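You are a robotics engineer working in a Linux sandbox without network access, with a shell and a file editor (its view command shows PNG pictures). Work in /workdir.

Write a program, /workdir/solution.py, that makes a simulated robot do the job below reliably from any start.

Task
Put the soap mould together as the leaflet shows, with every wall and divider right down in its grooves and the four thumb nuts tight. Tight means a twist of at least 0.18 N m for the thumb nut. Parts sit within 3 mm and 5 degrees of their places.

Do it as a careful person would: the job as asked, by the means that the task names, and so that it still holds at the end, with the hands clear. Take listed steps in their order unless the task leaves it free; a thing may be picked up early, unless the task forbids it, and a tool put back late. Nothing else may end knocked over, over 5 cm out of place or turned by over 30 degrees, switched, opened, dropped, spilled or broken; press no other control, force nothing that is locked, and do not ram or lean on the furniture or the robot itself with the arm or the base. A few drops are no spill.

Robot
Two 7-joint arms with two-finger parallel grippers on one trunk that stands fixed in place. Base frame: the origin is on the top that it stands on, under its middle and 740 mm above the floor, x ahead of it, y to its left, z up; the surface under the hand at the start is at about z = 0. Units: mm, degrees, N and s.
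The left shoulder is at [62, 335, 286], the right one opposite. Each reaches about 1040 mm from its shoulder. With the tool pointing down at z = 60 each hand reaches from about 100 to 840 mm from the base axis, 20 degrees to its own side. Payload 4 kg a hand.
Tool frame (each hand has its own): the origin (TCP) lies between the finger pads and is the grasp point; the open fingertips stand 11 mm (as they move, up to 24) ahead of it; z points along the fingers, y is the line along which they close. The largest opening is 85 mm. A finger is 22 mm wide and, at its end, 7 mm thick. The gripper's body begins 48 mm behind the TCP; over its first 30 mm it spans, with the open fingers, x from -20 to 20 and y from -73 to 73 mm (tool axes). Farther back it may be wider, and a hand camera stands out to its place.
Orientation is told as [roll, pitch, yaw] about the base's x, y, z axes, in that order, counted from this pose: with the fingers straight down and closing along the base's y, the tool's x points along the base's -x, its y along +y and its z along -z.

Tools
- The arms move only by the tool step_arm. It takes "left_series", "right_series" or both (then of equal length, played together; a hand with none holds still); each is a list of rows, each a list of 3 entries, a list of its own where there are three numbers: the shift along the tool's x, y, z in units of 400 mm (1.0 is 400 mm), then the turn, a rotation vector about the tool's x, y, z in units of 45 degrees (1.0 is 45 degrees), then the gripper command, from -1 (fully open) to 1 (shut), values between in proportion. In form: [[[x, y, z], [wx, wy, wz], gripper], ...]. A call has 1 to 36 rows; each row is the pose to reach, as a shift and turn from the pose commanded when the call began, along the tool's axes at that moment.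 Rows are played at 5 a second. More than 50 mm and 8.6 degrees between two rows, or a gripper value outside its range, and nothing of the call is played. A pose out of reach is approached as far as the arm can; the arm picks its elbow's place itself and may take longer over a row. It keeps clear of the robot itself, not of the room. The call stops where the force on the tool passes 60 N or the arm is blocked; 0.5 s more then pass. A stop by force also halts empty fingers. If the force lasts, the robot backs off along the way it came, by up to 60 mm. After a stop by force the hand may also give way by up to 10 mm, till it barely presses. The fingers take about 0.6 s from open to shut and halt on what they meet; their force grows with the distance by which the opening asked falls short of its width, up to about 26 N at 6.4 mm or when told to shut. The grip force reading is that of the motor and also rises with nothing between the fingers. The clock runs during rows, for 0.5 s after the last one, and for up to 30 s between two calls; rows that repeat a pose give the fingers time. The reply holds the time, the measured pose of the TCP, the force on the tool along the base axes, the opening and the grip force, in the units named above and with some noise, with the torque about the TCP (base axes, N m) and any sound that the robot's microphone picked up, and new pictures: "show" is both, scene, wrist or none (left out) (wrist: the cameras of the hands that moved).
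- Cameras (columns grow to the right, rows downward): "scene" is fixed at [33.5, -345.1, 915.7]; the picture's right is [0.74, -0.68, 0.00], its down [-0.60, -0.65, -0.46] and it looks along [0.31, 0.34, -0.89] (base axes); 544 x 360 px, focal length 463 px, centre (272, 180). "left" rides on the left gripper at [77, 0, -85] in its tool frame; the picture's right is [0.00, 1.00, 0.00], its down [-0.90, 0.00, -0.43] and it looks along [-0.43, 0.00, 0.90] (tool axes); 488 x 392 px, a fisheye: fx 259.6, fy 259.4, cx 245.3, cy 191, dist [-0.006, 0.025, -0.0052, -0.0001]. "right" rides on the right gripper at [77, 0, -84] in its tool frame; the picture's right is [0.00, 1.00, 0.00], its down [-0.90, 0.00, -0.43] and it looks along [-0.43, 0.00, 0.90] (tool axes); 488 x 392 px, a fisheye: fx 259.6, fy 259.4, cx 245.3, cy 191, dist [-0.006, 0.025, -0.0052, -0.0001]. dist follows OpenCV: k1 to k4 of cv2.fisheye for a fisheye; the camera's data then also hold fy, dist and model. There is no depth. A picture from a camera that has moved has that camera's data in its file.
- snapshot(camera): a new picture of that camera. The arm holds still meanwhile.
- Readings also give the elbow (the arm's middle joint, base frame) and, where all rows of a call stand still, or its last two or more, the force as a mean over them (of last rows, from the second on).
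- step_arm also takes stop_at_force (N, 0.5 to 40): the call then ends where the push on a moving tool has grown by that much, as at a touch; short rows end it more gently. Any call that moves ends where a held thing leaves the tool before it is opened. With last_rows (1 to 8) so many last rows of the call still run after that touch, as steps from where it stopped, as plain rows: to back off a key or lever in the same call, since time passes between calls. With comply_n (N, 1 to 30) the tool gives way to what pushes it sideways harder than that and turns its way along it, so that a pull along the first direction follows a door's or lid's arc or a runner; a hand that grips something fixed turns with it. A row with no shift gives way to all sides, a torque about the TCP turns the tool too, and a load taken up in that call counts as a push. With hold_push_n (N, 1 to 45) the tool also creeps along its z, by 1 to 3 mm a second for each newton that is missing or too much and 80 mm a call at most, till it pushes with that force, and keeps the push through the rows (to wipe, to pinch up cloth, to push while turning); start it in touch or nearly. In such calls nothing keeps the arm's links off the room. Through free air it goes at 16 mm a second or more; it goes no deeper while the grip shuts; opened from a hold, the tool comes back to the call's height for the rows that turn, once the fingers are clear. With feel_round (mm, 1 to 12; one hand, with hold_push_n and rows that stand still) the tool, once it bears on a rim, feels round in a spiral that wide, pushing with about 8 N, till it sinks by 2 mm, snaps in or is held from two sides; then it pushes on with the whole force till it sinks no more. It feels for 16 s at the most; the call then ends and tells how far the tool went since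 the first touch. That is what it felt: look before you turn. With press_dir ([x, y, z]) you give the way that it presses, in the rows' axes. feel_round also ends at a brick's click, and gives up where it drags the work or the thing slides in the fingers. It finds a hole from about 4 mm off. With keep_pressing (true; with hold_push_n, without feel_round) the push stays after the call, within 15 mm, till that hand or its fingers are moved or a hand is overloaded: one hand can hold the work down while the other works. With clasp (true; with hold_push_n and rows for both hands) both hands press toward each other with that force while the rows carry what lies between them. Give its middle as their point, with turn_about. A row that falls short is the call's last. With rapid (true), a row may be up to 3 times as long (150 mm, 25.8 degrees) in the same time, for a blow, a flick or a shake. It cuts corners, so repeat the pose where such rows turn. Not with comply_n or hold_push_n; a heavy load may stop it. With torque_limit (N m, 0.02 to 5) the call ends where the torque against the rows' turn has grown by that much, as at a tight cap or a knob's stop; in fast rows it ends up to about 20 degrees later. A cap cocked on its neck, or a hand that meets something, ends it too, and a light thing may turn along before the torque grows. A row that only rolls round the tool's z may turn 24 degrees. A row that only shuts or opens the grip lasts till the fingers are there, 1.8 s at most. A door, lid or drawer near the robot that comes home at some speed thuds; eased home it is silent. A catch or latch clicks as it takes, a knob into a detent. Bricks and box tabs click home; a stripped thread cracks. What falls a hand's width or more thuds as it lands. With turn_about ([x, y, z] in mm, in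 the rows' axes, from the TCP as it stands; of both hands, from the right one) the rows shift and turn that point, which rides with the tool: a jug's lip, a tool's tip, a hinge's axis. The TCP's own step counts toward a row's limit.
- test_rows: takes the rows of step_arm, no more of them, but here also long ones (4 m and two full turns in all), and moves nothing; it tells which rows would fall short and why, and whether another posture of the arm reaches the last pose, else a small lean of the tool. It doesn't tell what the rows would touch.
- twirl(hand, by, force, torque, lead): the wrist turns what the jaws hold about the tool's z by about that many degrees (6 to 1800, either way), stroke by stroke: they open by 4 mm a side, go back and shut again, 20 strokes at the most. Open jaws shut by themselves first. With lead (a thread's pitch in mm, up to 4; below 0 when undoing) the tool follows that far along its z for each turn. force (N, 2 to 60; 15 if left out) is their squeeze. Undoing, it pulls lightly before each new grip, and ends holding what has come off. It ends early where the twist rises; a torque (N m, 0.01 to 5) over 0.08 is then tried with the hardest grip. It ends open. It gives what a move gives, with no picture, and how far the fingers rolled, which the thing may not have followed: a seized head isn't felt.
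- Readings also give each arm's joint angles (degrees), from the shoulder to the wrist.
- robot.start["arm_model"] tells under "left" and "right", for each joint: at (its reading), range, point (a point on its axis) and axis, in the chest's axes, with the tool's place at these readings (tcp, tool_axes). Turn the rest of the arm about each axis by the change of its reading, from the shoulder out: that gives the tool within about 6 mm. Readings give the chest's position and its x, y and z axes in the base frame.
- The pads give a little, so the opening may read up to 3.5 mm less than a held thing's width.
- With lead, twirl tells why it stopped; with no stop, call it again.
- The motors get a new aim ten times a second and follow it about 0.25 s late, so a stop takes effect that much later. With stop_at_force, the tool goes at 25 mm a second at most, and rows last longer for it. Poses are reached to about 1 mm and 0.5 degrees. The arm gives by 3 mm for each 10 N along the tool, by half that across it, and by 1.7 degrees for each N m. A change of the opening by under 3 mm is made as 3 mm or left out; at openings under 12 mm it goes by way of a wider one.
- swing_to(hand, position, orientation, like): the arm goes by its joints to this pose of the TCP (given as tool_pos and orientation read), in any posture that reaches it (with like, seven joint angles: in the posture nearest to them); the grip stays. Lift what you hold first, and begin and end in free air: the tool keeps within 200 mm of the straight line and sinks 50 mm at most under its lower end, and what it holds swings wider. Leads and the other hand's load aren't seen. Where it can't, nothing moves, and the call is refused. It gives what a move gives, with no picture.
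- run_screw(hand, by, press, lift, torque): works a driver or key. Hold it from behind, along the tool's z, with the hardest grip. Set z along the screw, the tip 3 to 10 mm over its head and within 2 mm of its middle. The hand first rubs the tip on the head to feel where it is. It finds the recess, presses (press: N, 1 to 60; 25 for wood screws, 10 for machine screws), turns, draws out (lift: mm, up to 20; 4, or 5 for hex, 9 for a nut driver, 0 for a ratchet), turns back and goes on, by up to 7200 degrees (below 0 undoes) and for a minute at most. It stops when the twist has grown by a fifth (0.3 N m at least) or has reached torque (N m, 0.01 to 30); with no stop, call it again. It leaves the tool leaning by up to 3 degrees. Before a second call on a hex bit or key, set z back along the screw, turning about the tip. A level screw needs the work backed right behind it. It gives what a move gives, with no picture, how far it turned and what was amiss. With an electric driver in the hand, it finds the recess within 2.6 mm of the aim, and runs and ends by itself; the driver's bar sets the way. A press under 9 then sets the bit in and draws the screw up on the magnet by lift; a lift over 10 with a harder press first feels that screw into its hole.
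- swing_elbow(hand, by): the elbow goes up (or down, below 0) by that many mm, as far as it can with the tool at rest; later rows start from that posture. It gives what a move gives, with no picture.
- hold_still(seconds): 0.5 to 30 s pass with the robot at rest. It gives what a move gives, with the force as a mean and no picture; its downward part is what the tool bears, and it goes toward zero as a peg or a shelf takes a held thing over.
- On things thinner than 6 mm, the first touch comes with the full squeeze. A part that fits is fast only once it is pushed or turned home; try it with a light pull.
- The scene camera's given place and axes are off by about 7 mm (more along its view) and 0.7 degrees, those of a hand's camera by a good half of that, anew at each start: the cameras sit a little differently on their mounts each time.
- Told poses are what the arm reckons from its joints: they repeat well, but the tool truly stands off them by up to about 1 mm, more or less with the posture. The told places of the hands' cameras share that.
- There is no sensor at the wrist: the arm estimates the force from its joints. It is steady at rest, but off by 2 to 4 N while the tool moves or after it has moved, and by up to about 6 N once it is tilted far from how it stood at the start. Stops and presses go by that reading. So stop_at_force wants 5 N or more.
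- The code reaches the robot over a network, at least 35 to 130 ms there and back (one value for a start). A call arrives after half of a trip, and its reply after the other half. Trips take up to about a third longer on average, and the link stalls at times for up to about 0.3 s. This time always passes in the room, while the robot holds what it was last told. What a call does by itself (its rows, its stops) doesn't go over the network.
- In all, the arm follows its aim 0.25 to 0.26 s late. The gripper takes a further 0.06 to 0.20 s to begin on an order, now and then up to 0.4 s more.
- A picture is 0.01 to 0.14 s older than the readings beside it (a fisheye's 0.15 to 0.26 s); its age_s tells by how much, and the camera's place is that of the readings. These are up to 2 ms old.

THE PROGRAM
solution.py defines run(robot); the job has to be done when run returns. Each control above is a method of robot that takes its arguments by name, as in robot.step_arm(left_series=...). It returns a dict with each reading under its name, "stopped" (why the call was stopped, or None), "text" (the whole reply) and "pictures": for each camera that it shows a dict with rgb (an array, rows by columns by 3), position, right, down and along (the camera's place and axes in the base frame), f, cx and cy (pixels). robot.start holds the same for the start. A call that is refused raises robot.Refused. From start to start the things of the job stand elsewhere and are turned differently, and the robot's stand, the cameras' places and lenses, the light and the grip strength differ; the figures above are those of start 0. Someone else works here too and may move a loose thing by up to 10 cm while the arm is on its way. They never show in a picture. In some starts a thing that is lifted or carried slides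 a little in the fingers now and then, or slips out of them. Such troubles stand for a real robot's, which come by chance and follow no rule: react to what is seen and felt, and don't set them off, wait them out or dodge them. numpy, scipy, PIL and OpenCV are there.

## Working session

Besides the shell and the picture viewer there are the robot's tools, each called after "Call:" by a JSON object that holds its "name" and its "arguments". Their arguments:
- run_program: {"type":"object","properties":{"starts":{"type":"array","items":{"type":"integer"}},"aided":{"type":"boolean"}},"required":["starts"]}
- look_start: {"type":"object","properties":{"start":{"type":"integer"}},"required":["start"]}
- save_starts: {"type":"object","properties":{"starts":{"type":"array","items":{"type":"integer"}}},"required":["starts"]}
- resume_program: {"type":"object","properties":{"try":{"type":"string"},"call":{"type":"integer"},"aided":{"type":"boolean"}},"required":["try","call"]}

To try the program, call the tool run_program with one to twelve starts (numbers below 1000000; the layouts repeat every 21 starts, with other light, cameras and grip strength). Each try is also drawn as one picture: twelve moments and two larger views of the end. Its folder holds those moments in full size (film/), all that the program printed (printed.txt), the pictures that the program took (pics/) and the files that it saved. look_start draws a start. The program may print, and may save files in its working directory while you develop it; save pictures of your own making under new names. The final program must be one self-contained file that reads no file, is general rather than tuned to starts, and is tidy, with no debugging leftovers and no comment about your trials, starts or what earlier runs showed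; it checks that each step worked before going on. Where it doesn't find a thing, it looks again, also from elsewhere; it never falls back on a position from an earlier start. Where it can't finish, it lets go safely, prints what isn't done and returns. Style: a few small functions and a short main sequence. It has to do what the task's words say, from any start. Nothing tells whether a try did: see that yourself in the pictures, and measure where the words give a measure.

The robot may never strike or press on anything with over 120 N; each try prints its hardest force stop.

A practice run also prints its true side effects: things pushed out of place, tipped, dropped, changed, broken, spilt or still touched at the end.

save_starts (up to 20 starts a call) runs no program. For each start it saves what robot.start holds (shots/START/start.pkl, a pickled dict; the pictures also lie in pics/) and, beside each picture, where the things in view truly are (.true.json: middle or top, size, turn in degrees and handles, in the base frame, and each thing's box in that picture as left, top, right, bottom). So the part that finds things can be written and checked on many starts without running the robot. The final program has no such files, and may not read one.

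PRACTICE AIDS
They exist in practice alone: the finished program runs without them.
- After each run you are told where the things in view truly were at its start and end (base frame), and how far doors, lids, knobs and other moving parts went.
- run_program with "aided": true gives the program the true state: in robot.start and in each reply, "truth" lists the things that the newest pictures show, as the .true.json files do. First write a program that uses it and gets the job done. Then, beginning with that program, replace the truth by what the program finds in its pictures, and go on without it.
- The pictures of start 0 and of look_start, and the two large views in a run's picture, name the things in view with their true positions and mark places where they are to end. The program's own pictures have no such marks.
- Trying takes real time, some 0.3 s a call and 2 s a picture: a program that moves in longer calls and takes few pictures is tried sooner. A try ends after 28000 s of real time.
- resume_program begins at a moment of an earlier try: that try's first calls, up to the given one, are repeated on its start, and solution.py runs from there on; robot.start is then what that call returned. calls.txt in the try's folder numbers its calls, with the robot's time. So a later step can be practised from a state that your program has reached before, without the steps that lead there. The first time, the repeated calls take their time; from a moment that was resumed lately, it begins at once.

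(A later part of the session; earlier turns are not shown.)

```bash
cd /workdir && cat src/a_geometry.py src/b_shapes.py src/c_vision.py
```

```text
"""Assembles the soap mould: walls, dividers, clamp bars and thumb nuts, in the leaflet's order.

Lengths are in mm and angles in degrees. A pose is a 4 x 4 matrix in the robot's base frame.
"""
from contextlib import suppress
from functools import cached_property
from itertools import product

import cv2
import numpy as np
from numpy.linalg import inv, norm
from scipy.spatial.transform import Rotation

BOARD_Z, RIM_Z, ROD_Z = 9.0, 27.0, 97.0
CARRY_Z, HOVER, WRIST, ROOM = 175.0, 60.0, 309.5, 12.0
DOWN = np.diag([-1.0, 1.0, -1.0, 1.0])
EASY_POSTURE = [0, 10, 0, 105, 0, 70, 20]
RANDOM = np.random.default_rng(0)


# ---------------------------------------------------------------- poses

def twist(d):
    """The pose (or poses) given by a shift and a rotation vector."""
    d = np.asarray(d, float)
    T = np.tile(np.eye(4), d.shape[:-1] + (1, 1))
    T[..., :3, :3] = Rotation.from_rotvec(d[..., 3:].reshape(-1, 3), degrees=True).as_matrix().reshape(T[..., :3, :3].shape)
    T[..., :3, 3] = d[..., :3]
    return T


def untwist(T):
    return np.r_[T[:3, 3], Rotation.from_matrix(T[:3, :3]).as_rotvec(degrees=True)]


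def at(x=0.0, y=0.0, z=0.0, yaw=0.0):
    return twist([x, y, z, 0, 0, yaw])


def turned(x=0.0, y=0.0, z=0.0):
    return twist([0, 0, 0, x, y, z])


def apply(T, points):
    return np.asarray(points) @ T[..., :3, :3].swapaxes(-1, -2) + (T[:3, 3] if T.ndim == 2 else T[:, None, :3, 3])


def heading(T):
    """The turn about the vertical that is left once the tilt is taken out."""
    return np.degrees(np.arctan2(T[..., 1, 0] - T[..., 0, 1], T[..., 0, 0] + T[..., 1, 1]))


def tilt(T):
    return np.degrees(np.arccos(np.clip(T[..., 2, 2], -1, 1)))


def distance(A, B):
    return norm(A[..., :3, 3] - B[..., :3, 3], axis=-1)


def lean(T):
    """The rotation vector that tilts a tool from straight down to its pose."""
    axis = np.cross([0, 0, -1], T[:3, 2])
    return axis / (norm(axis) + 1e-12) * tilt(T @ DOWN)


def raised(T, height):
    T = T.copy()
    T[..., 2, 3] = np.maximum(T[..., 2, 3], height)
    return T


def combined(first, second):
    """Every pose of the first kind followed by every pose of the second, as a table."""
    return np.asarray(first)[:, None] @ np.asarray(second)


# ---------------------------------------------------------------- what the parts look like

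# Lowest and highest log(red / green), log(green / blue) and log(green), taken relative to the board.
COLOURS = np.array([
    [(0.05, -0.02, 0.3), (0.26, 0.19, 1.6)],     # white liner
    [(0.22, 0.26, -1.0), (0.42, 0.58, 1.1)],     # pale wood
    [(0.42, 0.40, -1.2), (0.68, 0.78, 0.4)],     # orange wood
    [(0.20, 0.08, -2.0), (0.60, 0.45, -0.05)],   # dark wood
    [(-0.50, 0.00, -1.6), (-0.12, 0.22, 0.8)],   # green
    [(0.28, -0.12, -1.3), (0.70, 0.08, 0.8)],    # pink
    [(0.10, 0.75, -1.2), (0.65, 1.80, 1.0)],     # brass
    [(-0.08, -0.08, -1.0), (0.06, 0.08, 0.7)],   # blue board
    [(0.00, -0.08, 0.5), (0.35, 0.80, 2.0)],     # brass that mirrors the light
])
WHITE, PALE, ORANGE, DARK, GREEN, PINK, BRASS, BLUE, SHINE = range(len(COLOURS))


class Shape:
    """Solid boxes, and points along the edges, each with the step to the next and its two faces (normal times width)."""

    def __init__(self, name, size=(0, 0, 0), colour=WHITE, boxes=()):
        self.name, self.size, self.colour = name, np.array(size, float), colour
        self.boxes = np.array(boxes, float).reshape(-1, 2, 3)
        self.edges, self.colours = np.zeros((0, 4, 3)), np.zeros(0, int)
        self.twins = np.array([at(yaw=0), at(yaw=180)])  # turns that leave it the same
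        self.members = [(self, np.eye(4))]

    def add_edge(self, a, b, face, other, colour=None):
        a, b = np.array(a, float), np.array(b, float)
        length = norm(b - a)
        n = max(1, round(length / (5.0 if length > 30 else 1.5)))
        edges = [(a + (b - a) * (i + 1) / (n + 1), (b - a) / n, face, other) for i in range(n)]
        self.edges = np.r_[self.edges, edges]
        self.colours = np.r_[self.colours, [self.colour if colour is None else colour] * n]

    def add_prism(self, corners, heights, width, colour=None, upright=True):
        """The edges round corners that run anticlockwise (clockwise for a hole), at the top and the bottom."""
        corners = np.array(corners, float)
        sides = np.roll(corners, -1, 0) - corners
        faces = np.c_[sides[:, 1], -sides[:, 0], np.zeros(len(sides))]
        for i, (a, side, face) in enumerate(zip(corners, sides, faces)):
            for z, up in zip(heights, (1, -1)):
                self.add_edge([*a, z], [*(a + side), z], [0, 0, up * width], face / norm(face) * max(1.0, np.ptp(heights)), colour)
            if upright and np.cross(faces[i - 1], face)[2] > 0:
                self.add_edge([*a, heights[0]], [*a, heights[1]], face, faces[i - 1], colour)

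    def lowest(self, poses):
        """The height of the lowest point at each pose."""
        up = poses[..., 2, :3]
        return poses[..., 2, 3] + (up @ self.boxes.mean(1).T - abs(up) @ np.ptp(self.boxes, axis=1).T / 2).min(-1)

    def placed(self, T):
        """The boxes and edges in other axes, turned by right angles."""
        edges = self.edges @ T[:3, :3].T
        edges[:, 0] += T[:3, 3]
        return np.sort(apply(T, self.boxes), axis=1), edges

    def take_in(self, other, slot):
        boxes, edges = other.placed(slot)
        top = edges[:, 0, 2] > boxes[:, 1, 2].max() - 2
        self.boxes, self.edges = np.r_[self.boxes, boxes], np.r_[self.edges, edges[top]]
        self.colours = np.r_[self.colours, other.colours[top]]
        self.members.append((other, slot))


def rectangle(a, b):
    return [(-a, -b), (a, -b), (a, b), (-a, b)]


def circle(x, radius, n):
    return [(x + radius * np.cos(a), radius * np.sin(a)) for a in np.arange(n) / abs(n) * 2 * np.pi]


def plate(name, size, colour, notches, depth, facing=0):
    """A plate with notches (place, width) in its +y face or, facing 90 or -90, in its top or bottom."""
    a, b, c = np.abs(apply(turned(x=facing), size)) / 2
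    cuts = [-a, *[x + side * width / 2 for x, width in notches for side in (-1, 1)], a]
    teeth = list(zip(cuts[::2], cuts[1::2]))
    shape = Shape(name, size, colour, [((-a, -b, -c), (a, b - depth, c))] + [((x0, b - depth - 1, -c), (x1, b, c)) for x0, x1 in teeth])
    outline = [p for x0, x1 in teeth[::-1] for p in ((x1, b - depth), (x1, b), (x0, b), (x0, b - depth))]
    shape.add_prism([(-a, -b), (a, -b)] + outline[1:-1], (c, -c), 2 * b)
    shape.boxes, shape.edges = shape.placed(turned(x=facing))
    shape.twins = shape.twins[:2 if facing else 1]
    point, along = shape.edges[:, 0], shape.edges[:, 1]
    point[(point[:, 2] > size[2] / 2 - 0.1) & (abs(along[:, 1]) > 0.1) & (abs(point[:, 0]) < a - 1), 2] -= 1.5  # chamfers
    return shape


def clamp_bar():
    shape = Shape("clamp bar", (216, 24, 12), DARK, [((-108, -12, -6), (108, 12, 6))])
    shape.add_prism(rectangle(108, 12), (6, -6), 24)
    for x in (-94, 94):
        shape.add_prism(circle(x, 4.0, 16)[::-1], (6, -6), 8, upright=False)
    return shape


def thumb_nut():
    head = [((-x, -y, -3), (x, y, 8)) for x, y in ((9.6, 9.6), (12.6, 5.2), (5.2, 12.6))]
    shape = Shape("thumb nut", (28, 28, 16), BRASS, head + [((-5.3, -5.3, -8), (5.3, 5.3, -2))])
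    shape.add_prism(circle(0, 7.5, 16), (-8,), -15, upright=False)
    shape.edges[:, 3] = 4 * shape.edges[:, 3] - (0, 0, 5)  # from above, the head hides the collar
    shape.add_prism(circle(0, 13.8, 32), (8, -3), 28, upright=False)
    shape.add_prism(circle(0, 2.8, 10)[::-1], (8,), 10, upright=False)
    shape.edges[-10:, 3] = shape.edges[-10:, 2]
    shape.twins = np.array([at(yaw=yaw) for yaw in range(0, 360, 15)])
    return shape


RODS = [(94, 104), (94, -104), (-94, 104), (-94, -104)]


def mould_base():
    """The origin is the middle of the liner, level with the rim."""
    rods = [((x - 3, y - 3, 0), (x + 3, y + 3, ROD_Z - RIM_Z)) for x, y in RODS]
    rims = [np.sort(side * np.array(box), 0) for box in (((79, -135, -7), (110, 135, 0)), ((-63, 111, -7), (63, 135, 0))) for side in ([1, 1, 1], [-1, -1, 1])]
    shape = Shape("base", (220, 270, 0), WHITE, [((-110, -135, BOARD_Z - RIM_Z), (110, 135, -6)), ((-63, -97, -7), (63, 97, 0)), *rims, *rods])
    shape.add_prism(rectangle(63.4, 97.4), (0,), 100, upright=False)
    shape.add_prism(rectangle(110, 135), (0,), 30, PALE, upright=False)
    return shape


def stand(shape):
    """What a divider or a bar rests in at first, in that part's axes."""
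    x, z = shape.size[0] / 4 + 3, -shape.size[2] / 2
    return Shape("stand", boxes=[((-x, -27, z - 10), (x, 27, z - 1))] if shape is BAR else [((-x, y, z), (x, y + 8, z + 12)) for y in (-11, 3)])


def fingertips(opening):
    """How far the fingertips stand ahead of the tool's origin."""
    return 24 - 13 * (max(opening, 0) / 85) ** 2.4


def gripper(opening, room=0.0):
    """The hand in the tool's axes, with the room that its fingers need to open further."""
    tip, inner, y = fingertips(opening), max(opening, 0) / 2, (max(opening, 0) + room) / 2
    finger = np.array([((-11, inner, tip - 7), (11, y + 7, tip)), ((-11, inner, tip - 41), (11, y + 13, tip - 6)),
                       ((-14, inner, tip - 53), (14, y + 30, tip - 40)), ((-20, min(inner, 10 + inner / 3), -55), (20, min(73, y + 42), tip - 52))])
    body = [((-20, -73, -100), (20, 73, -50)), ((-40, -40, -160), (40, 40, -99)), ((-48, -48, -350), (48, 48, -159)), ((40, -15, -125), (100, 15, -78))]
    return Shape("hand", boxes=[*finger, *np.sort(finger * [1, -1, 1], axis=1), *body])


def clearance(boxes, poses, solids):
    """For each pose of the boxes, a lower bound of their distance from the solids; below zero where they overlap."""
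    gaps = np.full(len(poses), np.inf)
    middle, half = boxes.mean(1), np.ptp(boxes, axis=1) / 2
    for shape, T in solids if len(poses) else ():
        local = inv(T) @ poses
        own, other = local[:, :3, :3].swapaxes(1, 2), np.broadcast_to(np.eye(3), (len(poses), 3, 3))
        axes = np.concatenate([own, other, np.cross(own[:, :, None], other[:, None]).reshape(-1, 9, 3)], 1)
        length = norm(axes, axis=2, keepdims=True)
        axes = np.where(length > 0.05, axes / (length + 1e-9), [0, 0, 1]).swapaxes(1, 2)
        places, reaches = apply(local, middle) @ axes, half @ abs(own @ axes)
        for low, high in shape.boxes:
            apart = abs(places - ((low + high) / 2 @ axes)[:, None]) - reaches - ((high - low) / 2 @ abs(axes))[:, None]
            gaps = np.minimum(gaps, apart.max(2).min(1))
    return gaps


LONG_WALL = plate("long wall", (246, 14, 50), PALE, [(-104, 12.8), (-50, 4.8), (0, 4.8), (50, 4.8), (104, 12.8)], 4)
END_WALL = plate("end wall", (135, 12, 50), ORANGE, [(0, 4.8)], 4)
LONG_DIVIDER = plate("long divider", (203, 4, 42), GREEN, [(-50, 4.8), (0, 4.8), (50, 4.8)], 21, 90)
SHORT_DIVIDER = plate("short divider", (135, 4, 42), PINK, [(0, 4.8)], 21, -90)
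BAR, NUT = clamp_bar(), thumb_nut()
WALLS, DIVIDERS = (LONG_WALL, END_WALL), (LONG_DIVIDER, SHORT_DIVIDER)


class Thing:
    """A shape and where it is. A fallen thing may lie any way up. One that has been put in the mould has a seat."""

    def __init__(self, shape, pose, fallen=False):
        self.shape, self.pose, self.fallen, self.lost, self.seat = shape, pose, fallen, False, None

    def __iter__(self):
        return iter((self.shape, self.pose))


TABLE = Thing(Shape("table", boxes=[((-1000, -1500, -100), (1500, 1500, 0))]), np.eye(4))

# The leaflet's steps: which parts go where, in the base's axes.
STEPS = [
    (LONG_WALL, [at(71, 0, 19, 90), at(-71, 0, 19, -90)]),
    (END_WALL, [at(0, 104, 19, 180), at(0, -104, 19)]),
    (LONG_DIVIDER, [at(0, 0, 21, 90)]),
    (SHORT_DIVIDER, [at(0, y, 21) for y in (-50, 0, 50)]),
    (BAR, [at(0, y, 50) for y in (-104, 104)]),
    (NUT, [at(x, y, 70) for x, y in RODS]),
]
# How far above its slot a part begins to go in.
ENTRY = {LONG_WALL: 6, END_WALL: 50, LONG_DIVIDER: 44, SHORT_DIVIDER: 44, BAR: 26, NUT: 8}
THREAD, PITCH, TORQUE = 6.0, 1.0, 0.3
# ---------------------------------------------------------------- finding things in pictures

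class View:
    """A picture from a hand's camera."""

    def __init__(self, picture, hand):
        self.data, self.hand, self.rgb = picture, hand, picture["rgb"]
        self.tool, self.opening = hand.pose, hand.opening

    @property
    def pose(self):
        return self.tool @ self.hand.camera @ self.hand.mount

    def spread(self, angle):
        return angle * np.polyval([*self.data["dist"][::-1], 1], angle ** 2).astype(angle.dtype)

    def pixels(self, points):
        """Where points that are given in the camera's axes fall in the picture."""
        r = np.hypot(points[..., 0], points[..., 1]) + 1e-6
        gain = self.spread(np.arctan2(r, points[..., 2])) / r
        d = self.data
        return np.stack([d["f"] * gain * points[..., 0] + d["cx"], d["fy"] * gain * points[..., 1] + d["cy"]], -1)

    def project(self, points):
        return self.pixels(apply(inv(self.pose), points))

    def rays(self, pixels):
        xy = (pixels - [self.data["cx"], self.data["cy"]]) / [self.data["f"], self.data["fy"]]
        r, table = norm(xy, axis=-1, keepdims=True) + 1e-9, np.linspace(0, 1.5, 150)
        angle = np.interp(r, self.spread(table), table)
        return np.concatenate([xy / r * np.sin(angle), np.cos(angle)], -1) @ self.pose[:3, :3].T

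    def inside(self, pixels):
        off = pixels - np.float32(self.rgb.shape[1::-1]) / 2
        return (abs(off[..., 0]) < self.rgb.shape[1] / 2 - 5) & (abs(off[..., 1]) < self.rgb.shape[0] / 2 - 5) & ((off ** 2).sum(-1) < 275 ** 2)

    def cast(self, rays, solids):
        """How many of its own lengths each ray goes before it meets a solid or the hand."""
        nearest = np.full(len(rays), np.inf)
        for shape, T in [*solids, (gripper(self.opening), self.tool)]:
            eye, local = apply(inv(T), self.pose[:3, 3]), (rays @ T[:3, :3] + 1e-9).T
            for low, high in shape.boxes:
                a, b = (low + 0.3 - eye)[:, None] / local, (high - 0.3 - eye)[:, None] / local
                near, far = np.minimum(a, b).max(0), np.maximum(a, b).min(0)
                nearest = np.where((0 < near) & (near < far), np.minimum(near, nearest), nearest)
        return nearest

    def depths(self, solids):
        """The distance to the solids, for each block of 4 x 4 pixels."""
        grid = np.stack(np.meshgrid(np.arange(1.5, self.rgb.shape[1], 4), np.arange(1.5, self.rgb.shape[0], 4)), -1)
        return self.cast(self.rays(grid).reshape(-1, 3), solids).reshape(grid.shape[:2])

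    def tints(self):
        r, g, b = np.log(cv2.GaussianBlur(self.rgb.astype(np.float32), (0, 0), 0.6) + 4).transpose(2, 0, 1)
        return np.stack([r - g, g - b, g], -1)

    @cached_property
    def colours(self):
        """For each colour, how well each pixel has it (0 to 255). In glare, pixels may be redder than they look."""
< truncated lines 327-329 >
...OURS]
        misses[BRASS] = np.minimum(misses[BRASS], np.maximum(misses[SHINE], 0.25))
        return np.uint8(255 * np.clip(1 - np.array(misses[:SHINE]), 0, 1))

    @cached_property
    def outlines(self):
        """Which pixels lie on an edge, and which way the edge runs."""
        smooth = cv2.GaussianBlur(self.rgb.astype(np.float32), (0, 0), 0.8)
        dx, dy = (cv2.Sobel(smooth, cv2.CV_32F, i, 1 - i) for i in (1, 0))
        channel = (dx ** 2 + dy ** 2).argmax(-1)[..., None]
        dx, dy = (np.take_along_axis(d, channel, -1)[..., 0] for d in (dx, dy))
        return cv2.Canny(np.int16(dx), np.int16(dy), 22, 40, L2gradient=True) > 0, np.float16(np.arctan2(dx, -dy) % np.pi)

    @cached_property
    def edge_gaps(self):
        """For eight directions, the distance (in eighths of a pixel) to the nearest edge that runs that way."""
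        edge, angle = self.outlines
        others = [~edge | (abs((angle - k * np.pi / 8 + np.pi / 2) % np.pi - np.pi / 2) > 0.33) for k in range(8)]
        return np.uint8([np.minimum(8 * cv2.distanceTransform(np.uint8(o), cv2.DIST_L2, 3), 255) for o in others])

    def trace(self, points, directions, reach):
        """The edge nearest to each point, to a fraction of a pixel: its place, its normal and its strength."""
        start = self.project(points)
        along = self.project(points + directions) - start
        along /= norm(along, axis=1, keepdims=True) + 1e-9
        across = along[:, ::-1] * [-1, 1]
        steps = np.arange(-reach - 1, reach + 1.01, 0.25)
        lines = [np.float32(start[:, None] + across[:, None] * steps[:, None] + k * along[:, None]) for k in (-1.2, 0, 1.2)]
        profile = sum(cv2.remap(np.float32(self.rgb), line, None, cv2.INTER_CUBIC) for line in lines) / 3
        slope, steps = norm(profile[:, 4:] - profile[:, :-4], axis=2), steps[3:-3]
        before, here, after = slope[:, :-2], slope[:, 1:-1], slope[:, 2:]
        peaks = here * (here >= before) * (here >= after)
        best = np.arange(len(points)), (peaks * np.exp(-0.5 * (steps / reach) ** 2)).argmax(1)
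        offset = steps[best[1]] + np.clip(0.125 * (before - after)[best] / ((before - 2 * here + after)[best] - 1e-9), -0.25, 0.25)
        return start + across * offset[:, None], across, peaks[best]


def camera_pose(picture):
    T = at(*picture["position"])
    T[:3, :3] = Rotation.from_matrix(np.transpose([picture[axis] for axis in ("right", "down", "along")])).as_matrix()
    return T


def face_widths(edges, eyes):
    """How wide, in pixels, the two faces at each edge point look from each eye; below zero for a face turned away."""
    sight = eyes[..., None, :] - edges[:, 0]
    scale = 260 / (sight ** 2).sum(-1)
    return (sight * edges[:, 2]).sum(-1) * scale, (sight * edges[:, 3]).sum(-1) * scale


def match(shape, T, view, reach, solids):
    """The shape's edge points that are in sight, the edges found near them, and how far to trust each."""
    points, eye = apply(T, shape.edges[:, 0]), view.pose[:3, 3]
    widths = np.array(face_widths(shape.edges, apply(inv(T), eye)))
    seen = (widths.max(0) > 0) & view.inside(view.project(points))
    seen[seen] = view.cast(points[seen] - eye, [(shape, T), *solids]) > 0.995
    if not seen.any():
        return np.zeros((0, 3)), np.zeros((0, 2)), np.zeros((0, 2)), np.zeros(0), np.zeros(0)
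    found, across, strength = view.trace(points[seen], shape.edges[seen, 1] @ T[:3, :3].T / 4, reach)
    crowded = ((widths > 0.5) & (widths < 2.5)).any(0)[seen]
    return shape.edges[seen, 0], found, across, np.where(crowded, 0.2, 1.0), np.clip((strength - 3) / 12, 0, 1)


def robust_solve(residuals, weights, spread, scale):
    x = np.zeros(len(spread))
    start = residuals(x)
    slopes = np.stack([(residuals(0.01 * e) - start) / 0.01 for e in np.eye(len(x))], 1)
    prior = np.diag(np.maximum(spread, 1e-5) ** -2.0)
    for _ in range(8):
        w = weights / (1 + ((start + slopes @ x) / scale) ** 2)
        x = -np.linalg.solve(slopes.T @ (slopes * w[:, None]) + prior, slopes.T @ (w * start))
    return x, start + slopes @ x


def fit(shape, T, views, spread, solids=(), reaches=(3, 2, 1.5), calibrate=False):
    """Fits the pose, and if asked the camera's mount too, to the edges. Also tells what share of them was found."""
    hand, quality = views[0].hand, 0.0
    for reach in reaches:
        found = [match(shape, T, view, reach, solids) for view in views]
        trust, strength = (np.concatenate([m[i] for m in found]) for i in (3, 4))
        if len(trust) < 8:
            return T, 0.0

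        def residuals(x):
            moved = [inv(view.pose @ twist(x[6:])) @ T @ twist(x[:6]) for view in views]
            return np.concatenate([((view.pixels(apply(M, m[0])) - m[1]) * m[2]).sum(1) for view, M, m in zip(views, moved, found)])

        x, left = robust_solve(residuals, trust * strength, np.r_[spread, np.repeat([5.0, 1.0], 3) * calibrate], reach / 4)
        T, quality = T @ twist(x[:6]), np.average(strength * (abs(left) < 0.8), weights=trust)
        if calibrate:
            hand.mount = hand.mount @ twist(x[6:])
    return T, quality


def likeness(shape, poses, views, depths, blur, count=100):
    """How well the shape's edges and colours show at each pose: up to 1, and below 0 for poses that are belied."""
    if len(poses) > 1000:
        return np.concatenate([likeness(shape, some, views, depths, blur, count) for some in np.array_split(poses, 2)])
    length = np.cumsum(norm(shape.edges[:, 1], axis=1) ** 0.7)
    chosen = np.unique(np.searchsorted(length, np.linspace(0, length[-1], count)))
    edges, colours = np.float32(shape.edges[chosen]), shape.colours[chosen]
    widths = norm(edges[:, 2:], axis=2, keepdims=True)
    inset = (edges[:, 2:] / widths * np.minimum(3, widths[:, ::-1] / 2)).sum(1)
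    points = np.concatenate([edges[:, 0], edges[:, 0] + edges[:, 1], edges[:, 0] - inset])
    total, seen = np.zeros((2, len(poses)))
    for view, depth in zip(views, depths):
        away = distance(view.pose, poses)
        i = np.flatnonzero(away < 600)
        local = np.float32(inv(view.pose) @ poses[i])
        turn, shift = local[:, :3, :3], local[:, None, :3, 3]
        spots = points @ turn.swapaxes(1, 2) + shift
        pixel, ahead, inner = np.split(view.pixels(spots), 3, axis=1)
        outer = pixel + (pixel - inner) * 3 / (norm(pixel - inner, axis=2, keepdims=True) + 1e-6)
        faces = np.array(face_widths(edges, -(shift @ turn)[:, 0]))
        visible, border = (faces.max(0) > 0) & view.inside(pixel) & view.inside(inner), faces.min(0) < 0
        (u, v), (iu, iv), (ou, ov) = (np.moveaxis((p * visible[..., None] + 0.5).astype(int), -1, 0) for p in (pixel, inner, outer))
        visible &= norm(spots[:, :len(edges)], axis=2) < depth[v // 4, u // 4] - 2
        way = np.rint(np.arctan2(ahead[..., 1] - pixel[..., 1], ahead[..., 0] - pixel[..., 0]) * 8 / np.pi).astype(int) % 8
        edge = 1 / (1 + (view.edge_gaps[way, v, u] / (8 * blur)) ** 2)
        colour, beyond = view.colours[colours, iv, iu] / 255, (view.colours[colours, ov, ou] > 200) & border
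        weight = visible * np.where(border, 1.0, 0.4) * (350 / np.maximum(away[i, None], 250)) ** 3
        total[i] += (weight * (0.5 * colour + edge * (0.3 + 0.9 * colour) - 0.3 * beyond - 0.7)).sum(1)
        seen[i] += weight.sum(1)
    return total / (seen + 0.1 * len(edges))


def best_of(shape, options, views, depths, blur):
    """The likeliest pose in each row of a table, and its score."""
    scores = likeness(shape, options.reshape(-1, 4, 4), views, depths, blur).reshape(options.shape[:2])
    return options[np.arange(len(options)), scores.argmax(1)], scores.max(1)


def climb(shape, poses, views, depths, spread, rounds=12, tries=40):
    """Improves each pose by random steps that get smaller."""
    for blur, scale in zip(np.geomspace(4, 1.2, rounds), np.geomspace(1, 0.15, rounds)):
        size = (len(poses), tries, 6)
        steps = RANDOM.normal(size=size) * RANDOM.choice([0, 0.25, 1], size) * spread * scale
        steps[:, 0] = 0
        poses, scores = best_of(shape, poses[:, None] @ twist(steps), views, depths, blur)
    return poses, scores


def refine(shape, T, views, solids, spread):
    """The pose near T (or near one of several) that fits the pictures best, and the share of its edges that were found."""
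    poses, scores = climb(shape, np.tile(T, (4, 1, 1)), views, [view.depths(solids) for view in views], np.array(spread))
    return fit(shape, poses[scores.argmax()], views, spread, solids)


def guesses(shape, view, depth, stances):
    """Turns and shifts each stance so that one of its edges lies along an edge in the picture next to its colour."""
    edge, angle = view.outlines
    v, u = np.nonzero(edge & (cv2.dilate(view.colours[shape.colour], np.ones((5, 5))) > 200))
    pixels = np.c_[u, v]
    rays = view.rays(pixels)
    floor = view.pose[:3, 3] + rays * (view.pose[2, 3] / np.maximum(-rays[:, 2:], 0.01))
    usable = np.flatnonzero(view.inside(pixels) & (depth[v // 4, u // 4] > 100) & (norm(floor - view.pose[:3, 3], axis=1) < 1.5 * view.pose[2, 3]))
    if not len(usable):
        return stances[:0]
    i = RANDOM.choice(usable, len(stances))
    edges = RANDOM.choice(shape.edges[shape.colours == shape.colour], len(stances)) @ stances[:, :3, :3].swapaxes(1, 2)
    point, way = edges[:, 0] + stances[:, :3, 3], np.float32(angle[v[i], u[i]])
    here, ahead = (view.pose[:3, 3] + r * (point[:, 2:] - view.pose[2, 3]) / r[:, 2:] for r in (rays[i], view.rays(pixels[i] + np.c_[np.cos(way), np.sin(way)])))
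    yaw = np.degrees(np.arctan2(*(ahead - here).T[1::-1]) - np.arctan2(*edges[:, 1].T[1::-1])) + RANDOM.choice([0, 180], len(i))
    return twist(np.c_[here, np.zeros((len(i), 2)), yaw]) @ twist(np.c_[-point, np.zeros((len(i), 3))]) @ stances


def standing(shape, count=4000):
    """Stances of a part as it is laid out, and how far a guess at its pose may be off."""
    height = 19 if shape is BAR else BOARD_Z
    return np.tile(at(z=height + shape.size[2] / 2), (count, 1, 1)), np.array([shape.size[0] / 12 + 2, 3, 0, 0, 0, 400 / shape.size[0]])


def tumbled(shape, count=16000):
    """Stances of a part that has fallen: on any side, level or leaning, on the table, the board or the mould."""
    leaning, reach = RANDOM.random(count) < 0.5, 400 / shape.size[0]
    roll = RANDOM.choice([0, 90, -90, 180], count) + leaning * RANDOM.uniform(-45, 45, count)
    pitch = leaning * (RANDOM.random(count) < 0.6) * RANDOM.normal(0, 5 * reach if shape is not NUT else 0, count)
    stances = twist(np.outer(pitch, np.eye(6)[4])) @ twist(np.outer(roll, np.eye(6)[3]))
    floors = [0, BOARD_Z, BOARD_Z, BOARD_Z, 20, RIM_Z, 50, 71]
    stances[:, 2, 3] = RANDOM.choice(floors, count) - shape.lowest(stances)
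    return stances, np.array([shape.size[0] / 12 + 2, 4, 4, 12, reach, reach])


def distinct(shape, poses, count):
    """The first poses that differ clearly from one another."""
    marks, chosen = apply(poses, np.diag([0, 0, 20]) if shape is NUT else np.diag(shape.size / 2)), []
    free = np.ones(len(poses), bool)
    while free.any() and len(chosen) < count:
        chosen.append(free.argmax())
        free &= norm(marks - marks[chosen[-1]], axis=2).max(1) > 15
    return poses[chosen]


def search(shape, views, solids, stances, spread, near, count=1, seeds=()):
    """Up to count poses of the shape among the known solids, with their scores. Near tells which poses may be."""
    def possible(poses, depth):
        """Which poses go no deeper than this into anything, and are not a second sight of a part that is known."""
        new = [(shape, T) for T, _ in found]
        return near(poses) & (clearance(shape.boxes[:1], poses, solids + new) > -depth) & (clearance(np.zeros((1, 2, 3)), poses, alike + new) > 4)

    def without(parts):
        """The depths, with nothing left to see where these parts account for the picture."""
        return [np.where(cv2.erode(view.depths(parts), None) > 1e6, depth, 0) for view, depth in zip(views, depths)]

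    alike = [(shape, T @ slot) for solid, T in solids for member, slot in solid.members if member is shape]
    found, depths = [], [view.depths(solids) for view in views]
    depths = without(alike)
    slides = [at(x=share * shape.size[0]) for share in np.linspace(-0.5, 0.5, 81)]
    poses = np.concatenate([guesses(shape, view, depth, part) for view, depth, part in zip(views, depths, np.array_split(stances, len(views)))])
    poses = np.array([*seeds, *poses[near(poses)]]).reshape(-1, 4, 4)
    poses = poses[np.argsort(-likeness(shape, poses, views, depths, 4, 40))[:800 * count]]
    while len(found) < count and len(poses := poses[possible(poses, 6)]):
        best, _ = climb(shape, np.array([*seeds, *distinct(shape, poses, 12)]), views, depths, spread, 6)
        best, _ = best_of(shape, combined(best, slides), views, depths, 2.5)
        best, scores = climb(shape, best, views, depths, np.r_[4, spread[1:]], 10)
        scores -= ~possible(best, 3)
        found.append((best[scores.argmax()], scores.max()))
        depths = without([(shape, found[-1][0])])
    return found


def find_board(views):
    """The board is the rectangle round the blue that shows at its height."""
    grid = np.stack(np.meshgrid(np.arange(0, 800, 4.0), np.arange(-600, 700, 4.0), [BOARD_Z]), -1)[:, :, 0]
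    blue, seen = np.zeros((2, *grid.shape[:2]))
    for view in views:
        pixel, sight = view.project(grid), view.pose[:3, 3] - grid
        visible = view.inside(pixel) & (sight[..., 2] > 0.6 * norm(sight, axis=2))
        u, v = np.moveaxis((pixel * visible[..., None] + 0.5).astype(int), -1, 0)
        visible &= np.isinf(view.depths([])[v // 4, u // 4])
        blue, seen = blue + visible * view.colours[BLUE, v, u] / 255, seen + visible
    mask = cv2.morphologyEx(np.uint8(blue > 0.4 * seen), cv2.MORPH_OPEN, np.ones((3, 3)))
    _, labels, stats, _ = cv2.connectedComponentsWithStats(cv2.morphologyEx(mask, cv2.MORPH_CLOSE, np.ones((13, 13))))
    middle, size, yaw = cv2.minAreaRect(np.float32(grid[labels == 1 + stats[1:, 4].argmax()][:, :2]))
    half = np.r_[size, 0] / 2 + [2, 2, BOARD_Z / 2]
    return Thing(Shape("board", 2 * half, BLUE, [(-half, half)]), at(*middle, BOARD_Z / 2, yaw))


def board_tint(views):
    tints = np.concatenate([view.tints()[:200:4, ::4].reshape(-1, 3) for view in views])
    return np.median(tints[(tints[:, 0] < -0.04) & (tints[:, 2] > 3.7)], 0)


def marks_seen(shape, T, views, solids):
    """Votes for or against this pose from the edges that tell one side from the other: a plate's notches, a nut's collar."""
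    votes = 0.0
    for view in views:
        points, found, across, _, strength = match(shape, T, view, 2, solids)
        shown = strength * (abs(((view.project(apply(T, points)) - found) * across).sum(1)) < 1.2)
        votes += sum(2 * shown[points[:, 2] < -7] - 0.6) if shape is NUT else sum(2 * shown[(abs(points) > shape.size / 2 - 0.1).sum(1) < 2] - 1)
    return votes
```

```bash
cd /workdir && cat src/d_hand.py src/e_bench.py
```

```text
# ---------------------------------------------------------------- moving a hand

class Mishap(Exception):
    """A step did not work, and is to be tried again."""


class Hand:
    """An arm with its gripper and camera. While it holds a part, grip is the tool's pose in that part's axes."""

    def __init__(self, robot, side):
        self.robot, self.side, self.sense = robot, side, 1 if side == "left" else -1
        self.shoulder = np.add(robot.start["chest position"], robot.start["arm_model"][side]["point"][1])
        self.rest = at(380, 460 * self.sense, 280, 180) @ DOWN
        self.width, self.part, self.grip, self.misses = 85.0, None, None, 0
        self.mount, self.board_tint, self.bound = np.eye(4), None, np.inf
        self.read(robot.start)
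        self.camera = inv(self.pose) @ camera_pose(robot.start["pictures"][side])

    def read(self, reply):
        """Takes in a reply, and tells why the call was stopped, if it was."""
        self.pose = at(*reply[self.side + "_tool_pos"])
        self.pose[:3, :3] = Rotation.from_euler("xyz", reply[self.side + "_orientation"], degrees=True).as_matrix() @ DOWN[:3, :3]
        self.opening, self.joints = reply[self.side + "_width"], np.array(reply[self.side + "_joint angles"])
        self.aim, self.reply = self.pose, reply
        if part := self.part:
            part.pose = self.pose @ inv(self.grip)
            if self.opening < 1.5:
                self.part, part.lost = None, True
                raise Mishap(f"the {part.shape.name} slipped out of the fingers")
        return reply["stopped"]

    def rows(self, poses):
        rows, last = [], np.zeros(3)
        for T in poses:
            shift, turn = np.split(untwist(inv(self.aim) @ T), 2)
            last = min(turn, turn - 360 * turn / (norm(turn) + 1e-9), key=lambda t: norm(t - last))
            rows.append([(shift / 400).tolist(), (last / 45).tolist(), 1 - 2 * self.width / 85])
        return {self.side + "_series": rows}

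    def play(self, poses, **options):
        """Runs through the poses, and tells whether it got to the last one."""
        for i in range(0, len(poses), 36):
            stopped = self.read(self.robot.step_arm(**self.rows(poses[i:i + 36]), **options))
            lag = untwist(inv(self.pose) @ poses[i:i + 36][-1])
            if stopped or "out of reach" in self.reply["text"] or norm(lag) > 8:
                return False
            self.aim = self.pose @ twist(0.7 * lag)
        return True

    def wrist(self, T):
        return T[..., :3, 3] - WRIST * T[..., :3, 2] - self.shoulder

    def facing(self, T):
        """The tool's heading with the wrist in the middle of its range, where the camera faces outward."""
        return np.degrees(np.arctan2(self.wrist(T)[..., 1], self.wrist(T)[..., 0])) + 185 - 10 * self.sense

    def roll(self, T):
        return (self.facing(T) - heading(T @ DOWN) + 180) % 360 - 180

    def strain(self, poses):
        """How awkward each pose is to come down to: 0 at ease, infinite out of reach."""
        stretch = abs(norm([self.wrist(poses), self.wrist(raised(poses, CARRY_Z))], axis=-1) - 483).max(0)
        roll, slant, wrist = abs(self.roll(poses)), tilt(poses @ DOWN), (self.wrist(poses) + self.shoulder)[..., :2]
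        room = np.minimum(wrist[..., 0] - 20, norm(wrist - self.shoulder[:2] * [1, -1], axis=-1) - 110)  # from the trunk and the other shoulder
        room = np.where(wrist[..., 0] - HOVER * poses[..., 0, 2] < self.bound, room, 0)  # beyond the board there may be furniture
        cost = np.maximum(stretch - 195, 0) / 8 + np.maximum(roll - 110, 0) / 12 + slant / 15 + np.maximum(100 - room, 0) / 20
        return np.where((stretch < 227) & (roll < 155) & (slant < 75) & (room > 0), cost, np.inf)

    def twisted(self):
        """Whether the upper arm has rolled so far that it may run into its stop."""
        return abs(self.joints[2]) > 105

    def path(self, goals, step=45.0):
        """Short steps from the present aim through the goals, which keep the wrist within its range."""
        courses = [np.r_[T[:3, 3], lean(T), self.facing(T) - self.roll(T)] for T in (self.aim, *goals)]
        poses = []
        for a, b in zip(courses, courses[1:]):
            count = int(np.ceil(max(norm((b - a)[:3]) / step, (norm((b - a)[3:6]) + abs(b - a)[6]) / 8.2) - 1e-6))
            poses += [twist(c[:6]) @ turned(z=c[6]) @ DOWN for c in np.linspace(a, b, count + 1)[1:]]
        return poses or [goals[-1]]

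    def route(self, goal):
        """The way to the goal: over the top of everything, unless the goal is close by."""
        if norm(untwist(inv(self.aim) @ goal)[[0, 1, 3, 4, 5]]) < 12:
            return [goal]
        return [raised(self.aim, CARRY_Z), raised(goal, CARRY_Z), goal]

    def can_reach(self, goal, *further):
        poses = self.path([*self.route(goal), *further])
        rows = self.rows(poses)[self.side + "_series"][::-(len(poses) // 36 + 1)][::-1]
        return "every row is in reach" in self.robot.test_rows(**{self.side + "_series": rows})["text"]

    def move(self, *goals):
        if not self.play([*self.path(goals), goals[-1]]):
            raise Mishap(f"the {self.side} hand did not get where it should")

    def travel(self, goal):
        self.move(*self.route(goal))

    def approach(self, goal):
        """Travels as near to the goal as the arm reaches."""
        if not self.play(self.path(self.route(goal))) and self.reply["stopped"]:
            raise Mishap(f"the {self.side} arm met something")

    def creep(self, *goals, step=2, force=7):
        """Moves slowly until the last goal or a touch, and tells how far short of that goal it is."""
        self.play(self.path(goals, step), stop_at_force=force)
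        return distance(self.pose, goals[-1])

    def unwind(self):
        """Turns the wrist to the middle of its range."""
        wound = self.sense * self.joints[6]
        self.play([self.aim @ turned(z=angle) for angle in np.linspace(0, -wound, int(abs(wound) / 8) + 2)])

    def open(self, width):
        self.width = min(width, 85.0)
        self.play([self.aim])

    def let_go(self):
        self.part = None
        self.open(self.opening + ROOM)

    def lift(self, height, step=45.0):
        self.play(self.path([at(z=height) @ self.aim], step))

    def rise(self, height=CARRY_Z):
        """Goes straight up or, where the robot itself is in the way, up and toward the middle of the bench."""
        if self.pose[2, 3] < height - 5 and not self.play(self.path([raised(self.aim, height)])):
            inward = [400, 0] - self.pose[:2, 3]
            self.move(raised(at(*60 * inward / norm(inward)) @ self.aim, height))

    def look(self):
        self.play([self.aim], show="wrist")
        self.aim = self.pose @ twist(untwist(inv(self.pose) @ self.aim).clip(-0.4, 0.4))
        return View(self.reply["pictures"][self.side], self)

    def park(self):
        """Goes out of the other hand's way, and out of any twisted posture that the arm has drifted into."""
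        if distance(self.pose, self.rest) > 10:
            self.rise()
            arrived = self.play(self.path(self.route(self.rest)))
            if not arrived or abs(self.joints - EASY_POSTURE).max() > 95:
                self.read(self.robot.swing_to(hand=self.side, position=self.rest[:3, 3].tolist(), orientation=[0, 0, 180], like=EASY_POSTURE))
# ---------------------------------------------------------------- knowing what is where

class Bench:
    """The two hands, and what has been seen of the board, the mould, the loose parts and the nuts that are screwed on."""

    def __init__(self, robot):
        self.hands = Hand(robot, "left"), Hand(robot, "right")
        self.board, self.mould, self.stands, self.parts, self.nuts = None, Thing(mould_base(), None), [], [], []
        self.setbacks, self.tightened = 0, 0

    def other(self, hand):
        return self.hands[hand is self.hands[0]]

    def solids(self, but=None):
        nuts = [Thing(NUT, self.mould.pose @ nut.seat @ at(z=1 - THREAD)) for nut in self.nuts if nut is not but]
        return [thing for thing in (TABLE, self.board, self.mould, *self.stands, *self.parts, *nuts) if thing is not but and not thing.lost]

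    def covers(self, poses):
        """Which poses lie on the board, or on the table beside it or in front of it."""
        return (abs(apply(inv(at(x=-75) @ self.board.pose), poses[:, :3, 3])) < self.board.shape.size / 2 + 70)[:, :2].all(1)


def look_from(bench, hand, poses):
    bench.other(hand).park()
    hand.width = hand.width if hand.part else 85.0
    views = []
    for pose in poses:
        hand.approach(pose)
        views.append(hand.look())
    return views


def survey(bench):
    """Pictures of the whole bench from above, from other places after a setback."""
    views = []
    for hand, rows in zip(bench.hands, (range(120, 481, 90), range(30, -331, -90))):
        shift = RANDOM.uniform(-1, 1, 4) * [20, 40, 30, 25] * bool(bench.setbacks)
        stops = [at(*shift + [325 + 75 * (-1) ** i * hand.sense, y, 280, 180]) @ DOWN for i, y in enumerate(rows)]
        views += look_from(bench, hand, stops)
        if hand.board_tint is None:
            hand.board_tint = board_tint(views[-len(stops):])
    return views


def look_around(bench, thing):
    """Pictures of the place where the thing was last seen, from several sides."""
    x, y = thing.pose[:2, 3]
    hand = min(bench.hands, key=lambda hand: (hand.part is None, (y - 100) * -hand.sense))
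    stops = [at(max(x + dx, 250), y + dy, 240, 180) @ DOWN for dx, dy in ((-110, -90), (10, -70), (10, 70), (-110, 90))]
    return look_from(bench, hand, stops[::hand.sense])


def find_mould(bench, views):
    """Searches the pictures for the mould, which looks much the same turned end for end."""
    mould, spread = bench.mould, np.array([10, 10, 0, 0, 0, 4])
    found = search(mould.shape, views, [], np.tile(at(z=RIM_Z), (3000, 1, 1)), spread, bench.covers)
    if not found or found[0][1] < 0:
        raise Mishap("the mould is not in sight")
    before = np.eye(4) if mould.pose is None else mould.pose
    mould.pose = min(found[0][0] @ mould.shape.twins, key=lambda T: abs(heading(inv(before) @ T)))


def calibrate(bench, hand):
    """Finds how the camera sits on its mount, from pictures of the base with the wrist turned several ways."""
    mould, stops = bench.mould, []
    for roll, y, z in ((-60, 20, 190), (0, 90, 150), (60, 0, 150), (120, 40, 190)):
        above = at(mould.pose[0, 3], mould.pose[1, 3] + y * hand.sense, z)
        stops.append(above @ turned(z=hand.facing(above @ DOWN) - roll * hand.sense) @ DOWN)
    views = look_from(bench, hand, stops)
    hand.mount = np.eye(4)
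    pose = fit(mould.shape, mould.pose, views, (20, 20, 0, 0, 0, 10), reaches=(12, 8, 5, 3, 2, 1.5), calibrate=True)[0]
    if min(fit(mould.shape, pose, [view], np.zeros(6), reaches=[1.5])[1] for view in views) < 0.75:
        hand.mount = np.eye(4)
        raise Mishap("the pictures of the base do not agree")
    mould.pose = pose


def follow_mould(bench, views, solids):
    """Measures the mould's place anew. If these pictures do not show where it went, looks for it, and the step begins again."""
    mould = bench.mould
    pose, quality = fit(mould.shape, mould.pose, views, (3, 3, 0, 0, 0, 1), solids, (6, 4, 3, 2, 1.5))
    around = mould.pose @ np.array([at(x, y) for x, y in product(range(-70, 71, 35), repeat=2)])
    if quality < 0.6 and (wider := refine(mould.shape, around, views, solids, (10, 10, 0, 0, 0, 4)))[1] > quality + 0.1:
        pose, quality = wider
    if quality < (0.42 if distance(pose, mould.pose) < 5 else 0.62):
        find_mould(bench, survey(bench) if bench.setbacks % 2 else look_around(bench, mould))
        raise Mishap("the mould was not where it had been")
    mould.pose = pose


def right_way_up(shape, T, before):
    """Nothing lands upside down and on edge. A wall or bar that lies on its side is taken not to have swung end for end."""
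    if shape not in (*WALLS, BAR):
        return T @ turned(x=180) if shape in DIVIDERS and T[2, 2] < -0.7 else T
    return max(T, T @ turned(y=180), key=lambda P: P[2, 2] + 0.7 * P[:3, 0] @ before[:3, 0])


def find_parts(bench, shape, views, count):
    """Up to count parts of this shape that are not known yet: as they were laid out or, failing that, fallen."""
    found = []
    for fallen in (False, True)[shape is NUT:]:
        if len(found) < count:
            stances = tumbled(shape) if fallen else standing(shape)
            poses = search(shape, views, bench.solids() + found, *stances, bench.covers, count - len(found))
            found += [Thing(shape, T, fallen) for T, score in poses if score > 0.1]
    return found


def take_stock(bench):
    """Finds the board, the base and the parts, and calibrates both cameras."""
    for hand in bench.hands:
        hand.unwind()
    views = survey(bench)
    bench.board = find_board(views)
    find_mould(bench, views)
    for hand in bench.hands[::-1]:
        hand.bound = bench.board.pose[0, 3] + bench.board.shape.size[:2].min() / 2 + 30
        calibrate(bench, hand)
    bench.parts = []
    for shape, slots in STEPS:
        bench.parts += find_parts(bench, shape, views, len(slots))
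    bench.stands = [Thing(stand(p.shape), p.pose) for p in bench.parts if p.shape in (*DIVIDERS, BAR) and not p.fallen]


def seek(bench, shape):
    """A part of this shape. One that is lost is looked for where it was last seen, and then everywhere."""
    lost = [part for part in bench.parts if part.lost]
    known = [part for part in bench.parts if part.shape is shape and not part.lost]
    if known and not lost:
        return known[0]
    follow_mould(bench, look_around(bench, bench.mould), [])  # so that nothing in the mould is taken for a loose part
    bench.parts = [part for part in bench.parts if not part.lost]
    found = find_parts(bench, shape, look_around(bench, lost[0]), 1) if lost else []
    found = found or find_parts(bench, shape, survey(bench), 1)
    if not found:
        raise Mishap(f"no {shape.name} is in sight")
    if lost:
        found[0].pose = right_way_up(shape, found[0].pose, lost[0].pose)
    bench.parts.insert(0, found[0])
    return RANDOM.choice(found + known * (bench.setbacks > 3))


def settle(shape, T, views, solids):
    """Lays a part that is nearly level quite level, on what is under it, if the pictures bear that out."""
    up = np.eye(3)[abs(T[2, :3]).argmax()] * np.sign(T[2, :3])
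    level = T @ twist(np.r_[0, 0, 0, np.degrees(np.cross(up, T[2, :3]))])
    level = level @ twist(np.r_[0, 0, 0, np.degrees(np.cross(up, level[2, :3]))])
    floor = min((0, BOARD_Z, RIM_Z - 6, RIM_Z), key=lambda z: abs(z - shape.lowest(level)))
    free = 1 - abs(up)
    level, quality = fit(shape, at(z=floor - shape.lowest(level)) @ level, views, np.r_[3 * free, 2 - 2 * free], solids, (6, 4, 3, 2, 1.5))
    doubt = 0.25 if norm(untwist(inv(T) @ level)) < 4.5 else 0.06
    return level if quality + doubt > fit(shape, T, views, np.zeros(6), solids, [1.5])[1] else T


def measure(shape, T, views, solids, spread):
    """Like refine, but also tries the part with its notches or its collar on the other side, if it could lie that way."""
    T, quality = refine(shape, T, views, solids, np.r_[4, spread[1:]])
    if shape is BAR or shape in DIVIDERS and abs(T[2, 2]) > 0.7:
        return T, quality
    other, other_quality = fit(shape, T @ at(z=5 * (shape is NUT)) @ turned(x=180), views, np.minimum(spread, 3), solids)
    lead = marks_seen(shape, other, views, solids) - marks_seen(shape, T, views, solids)
    if shape is NUT:  # from above, a nut that is upside down looks much like one that has sunk into the board
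        lead += 250 * (other_quality - quality) + 8 * np.diff(clearance(shape.boxes, np.array([T, other]), solids).clip(-4, 0))[0]
    return other if lead > 3 else T, max(quality, other_quality)


def relocate(bench, part, views):
    """Measures a loose part's pose from close by, also if it has been shifted."""
    (shape, before), solids = part, bench.solids(part)
    stances, spread = tumbled(shape) if part.fallen else standing(shape)
    ways = [measure(shape, before, views, solids, spread)]
    if ways[0][1] < 0.7:
        stances[::2] = at(*-before[:2, 3]) @ before
        found = search(shape, views, solids, stances, spread, lambda poses: distance(poses, before) < 130, 2, [before])
        ways += [measure(shape, T, views, solids, spread) for T, score in found if score > 0]
    pose, quality = max(((T, quality + 0.08 * (distance(T, before) < 8)) for T, quality in ways), key=lambda way: way[1])
    if quality < 0.62 - 0.02 * bench.setbacks:
        part.lost = True
        raise Mishap(f"the {shape.name} is not where it was")
    pose = right_way_up(shape, pose, before)
    part.pose = settle(shape, pose, views, solids) if part.fallen else pose


def check_loose(bench, part):
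    """A nut that is on a rod may have taken the thread, and would lift the mould. It is left where it is."""
    for slot in dict(STEPS)[NUT]:
        if part.shape is NUT and tilt(part.pose) < 45 and distance(bench.mould.pose @ slot @ at(z=-2), part.pose) < 6.5:
            part.seat = slot
            raise Mishap("the thumb nut is on a rod already")


def leaning_wall(bench, views):
    """The seat of a long wall that leans outward in its groove, if one does."""
    base, foot = [(mould_base(), bench.mould.pose)], at(y=-7, z=-25)
    leans = np.array([foot @ turned(x=angle) @ inv(foot) for angle in (0, 1.5, *np.arange(4.5, 18, 1.5))])
    for seat in (seat for shape, seat in bench.mould.shape.members if shape is LONG_WALL):
        scores = likeness(LONG_WALL, bench.mould.pose @ seat @ leans, views, [view.depths(base) for view in views], 1.5, 250)
        if scores[2:].max() > scores[:2].max() + 0.07:
            return seat
    return None
```

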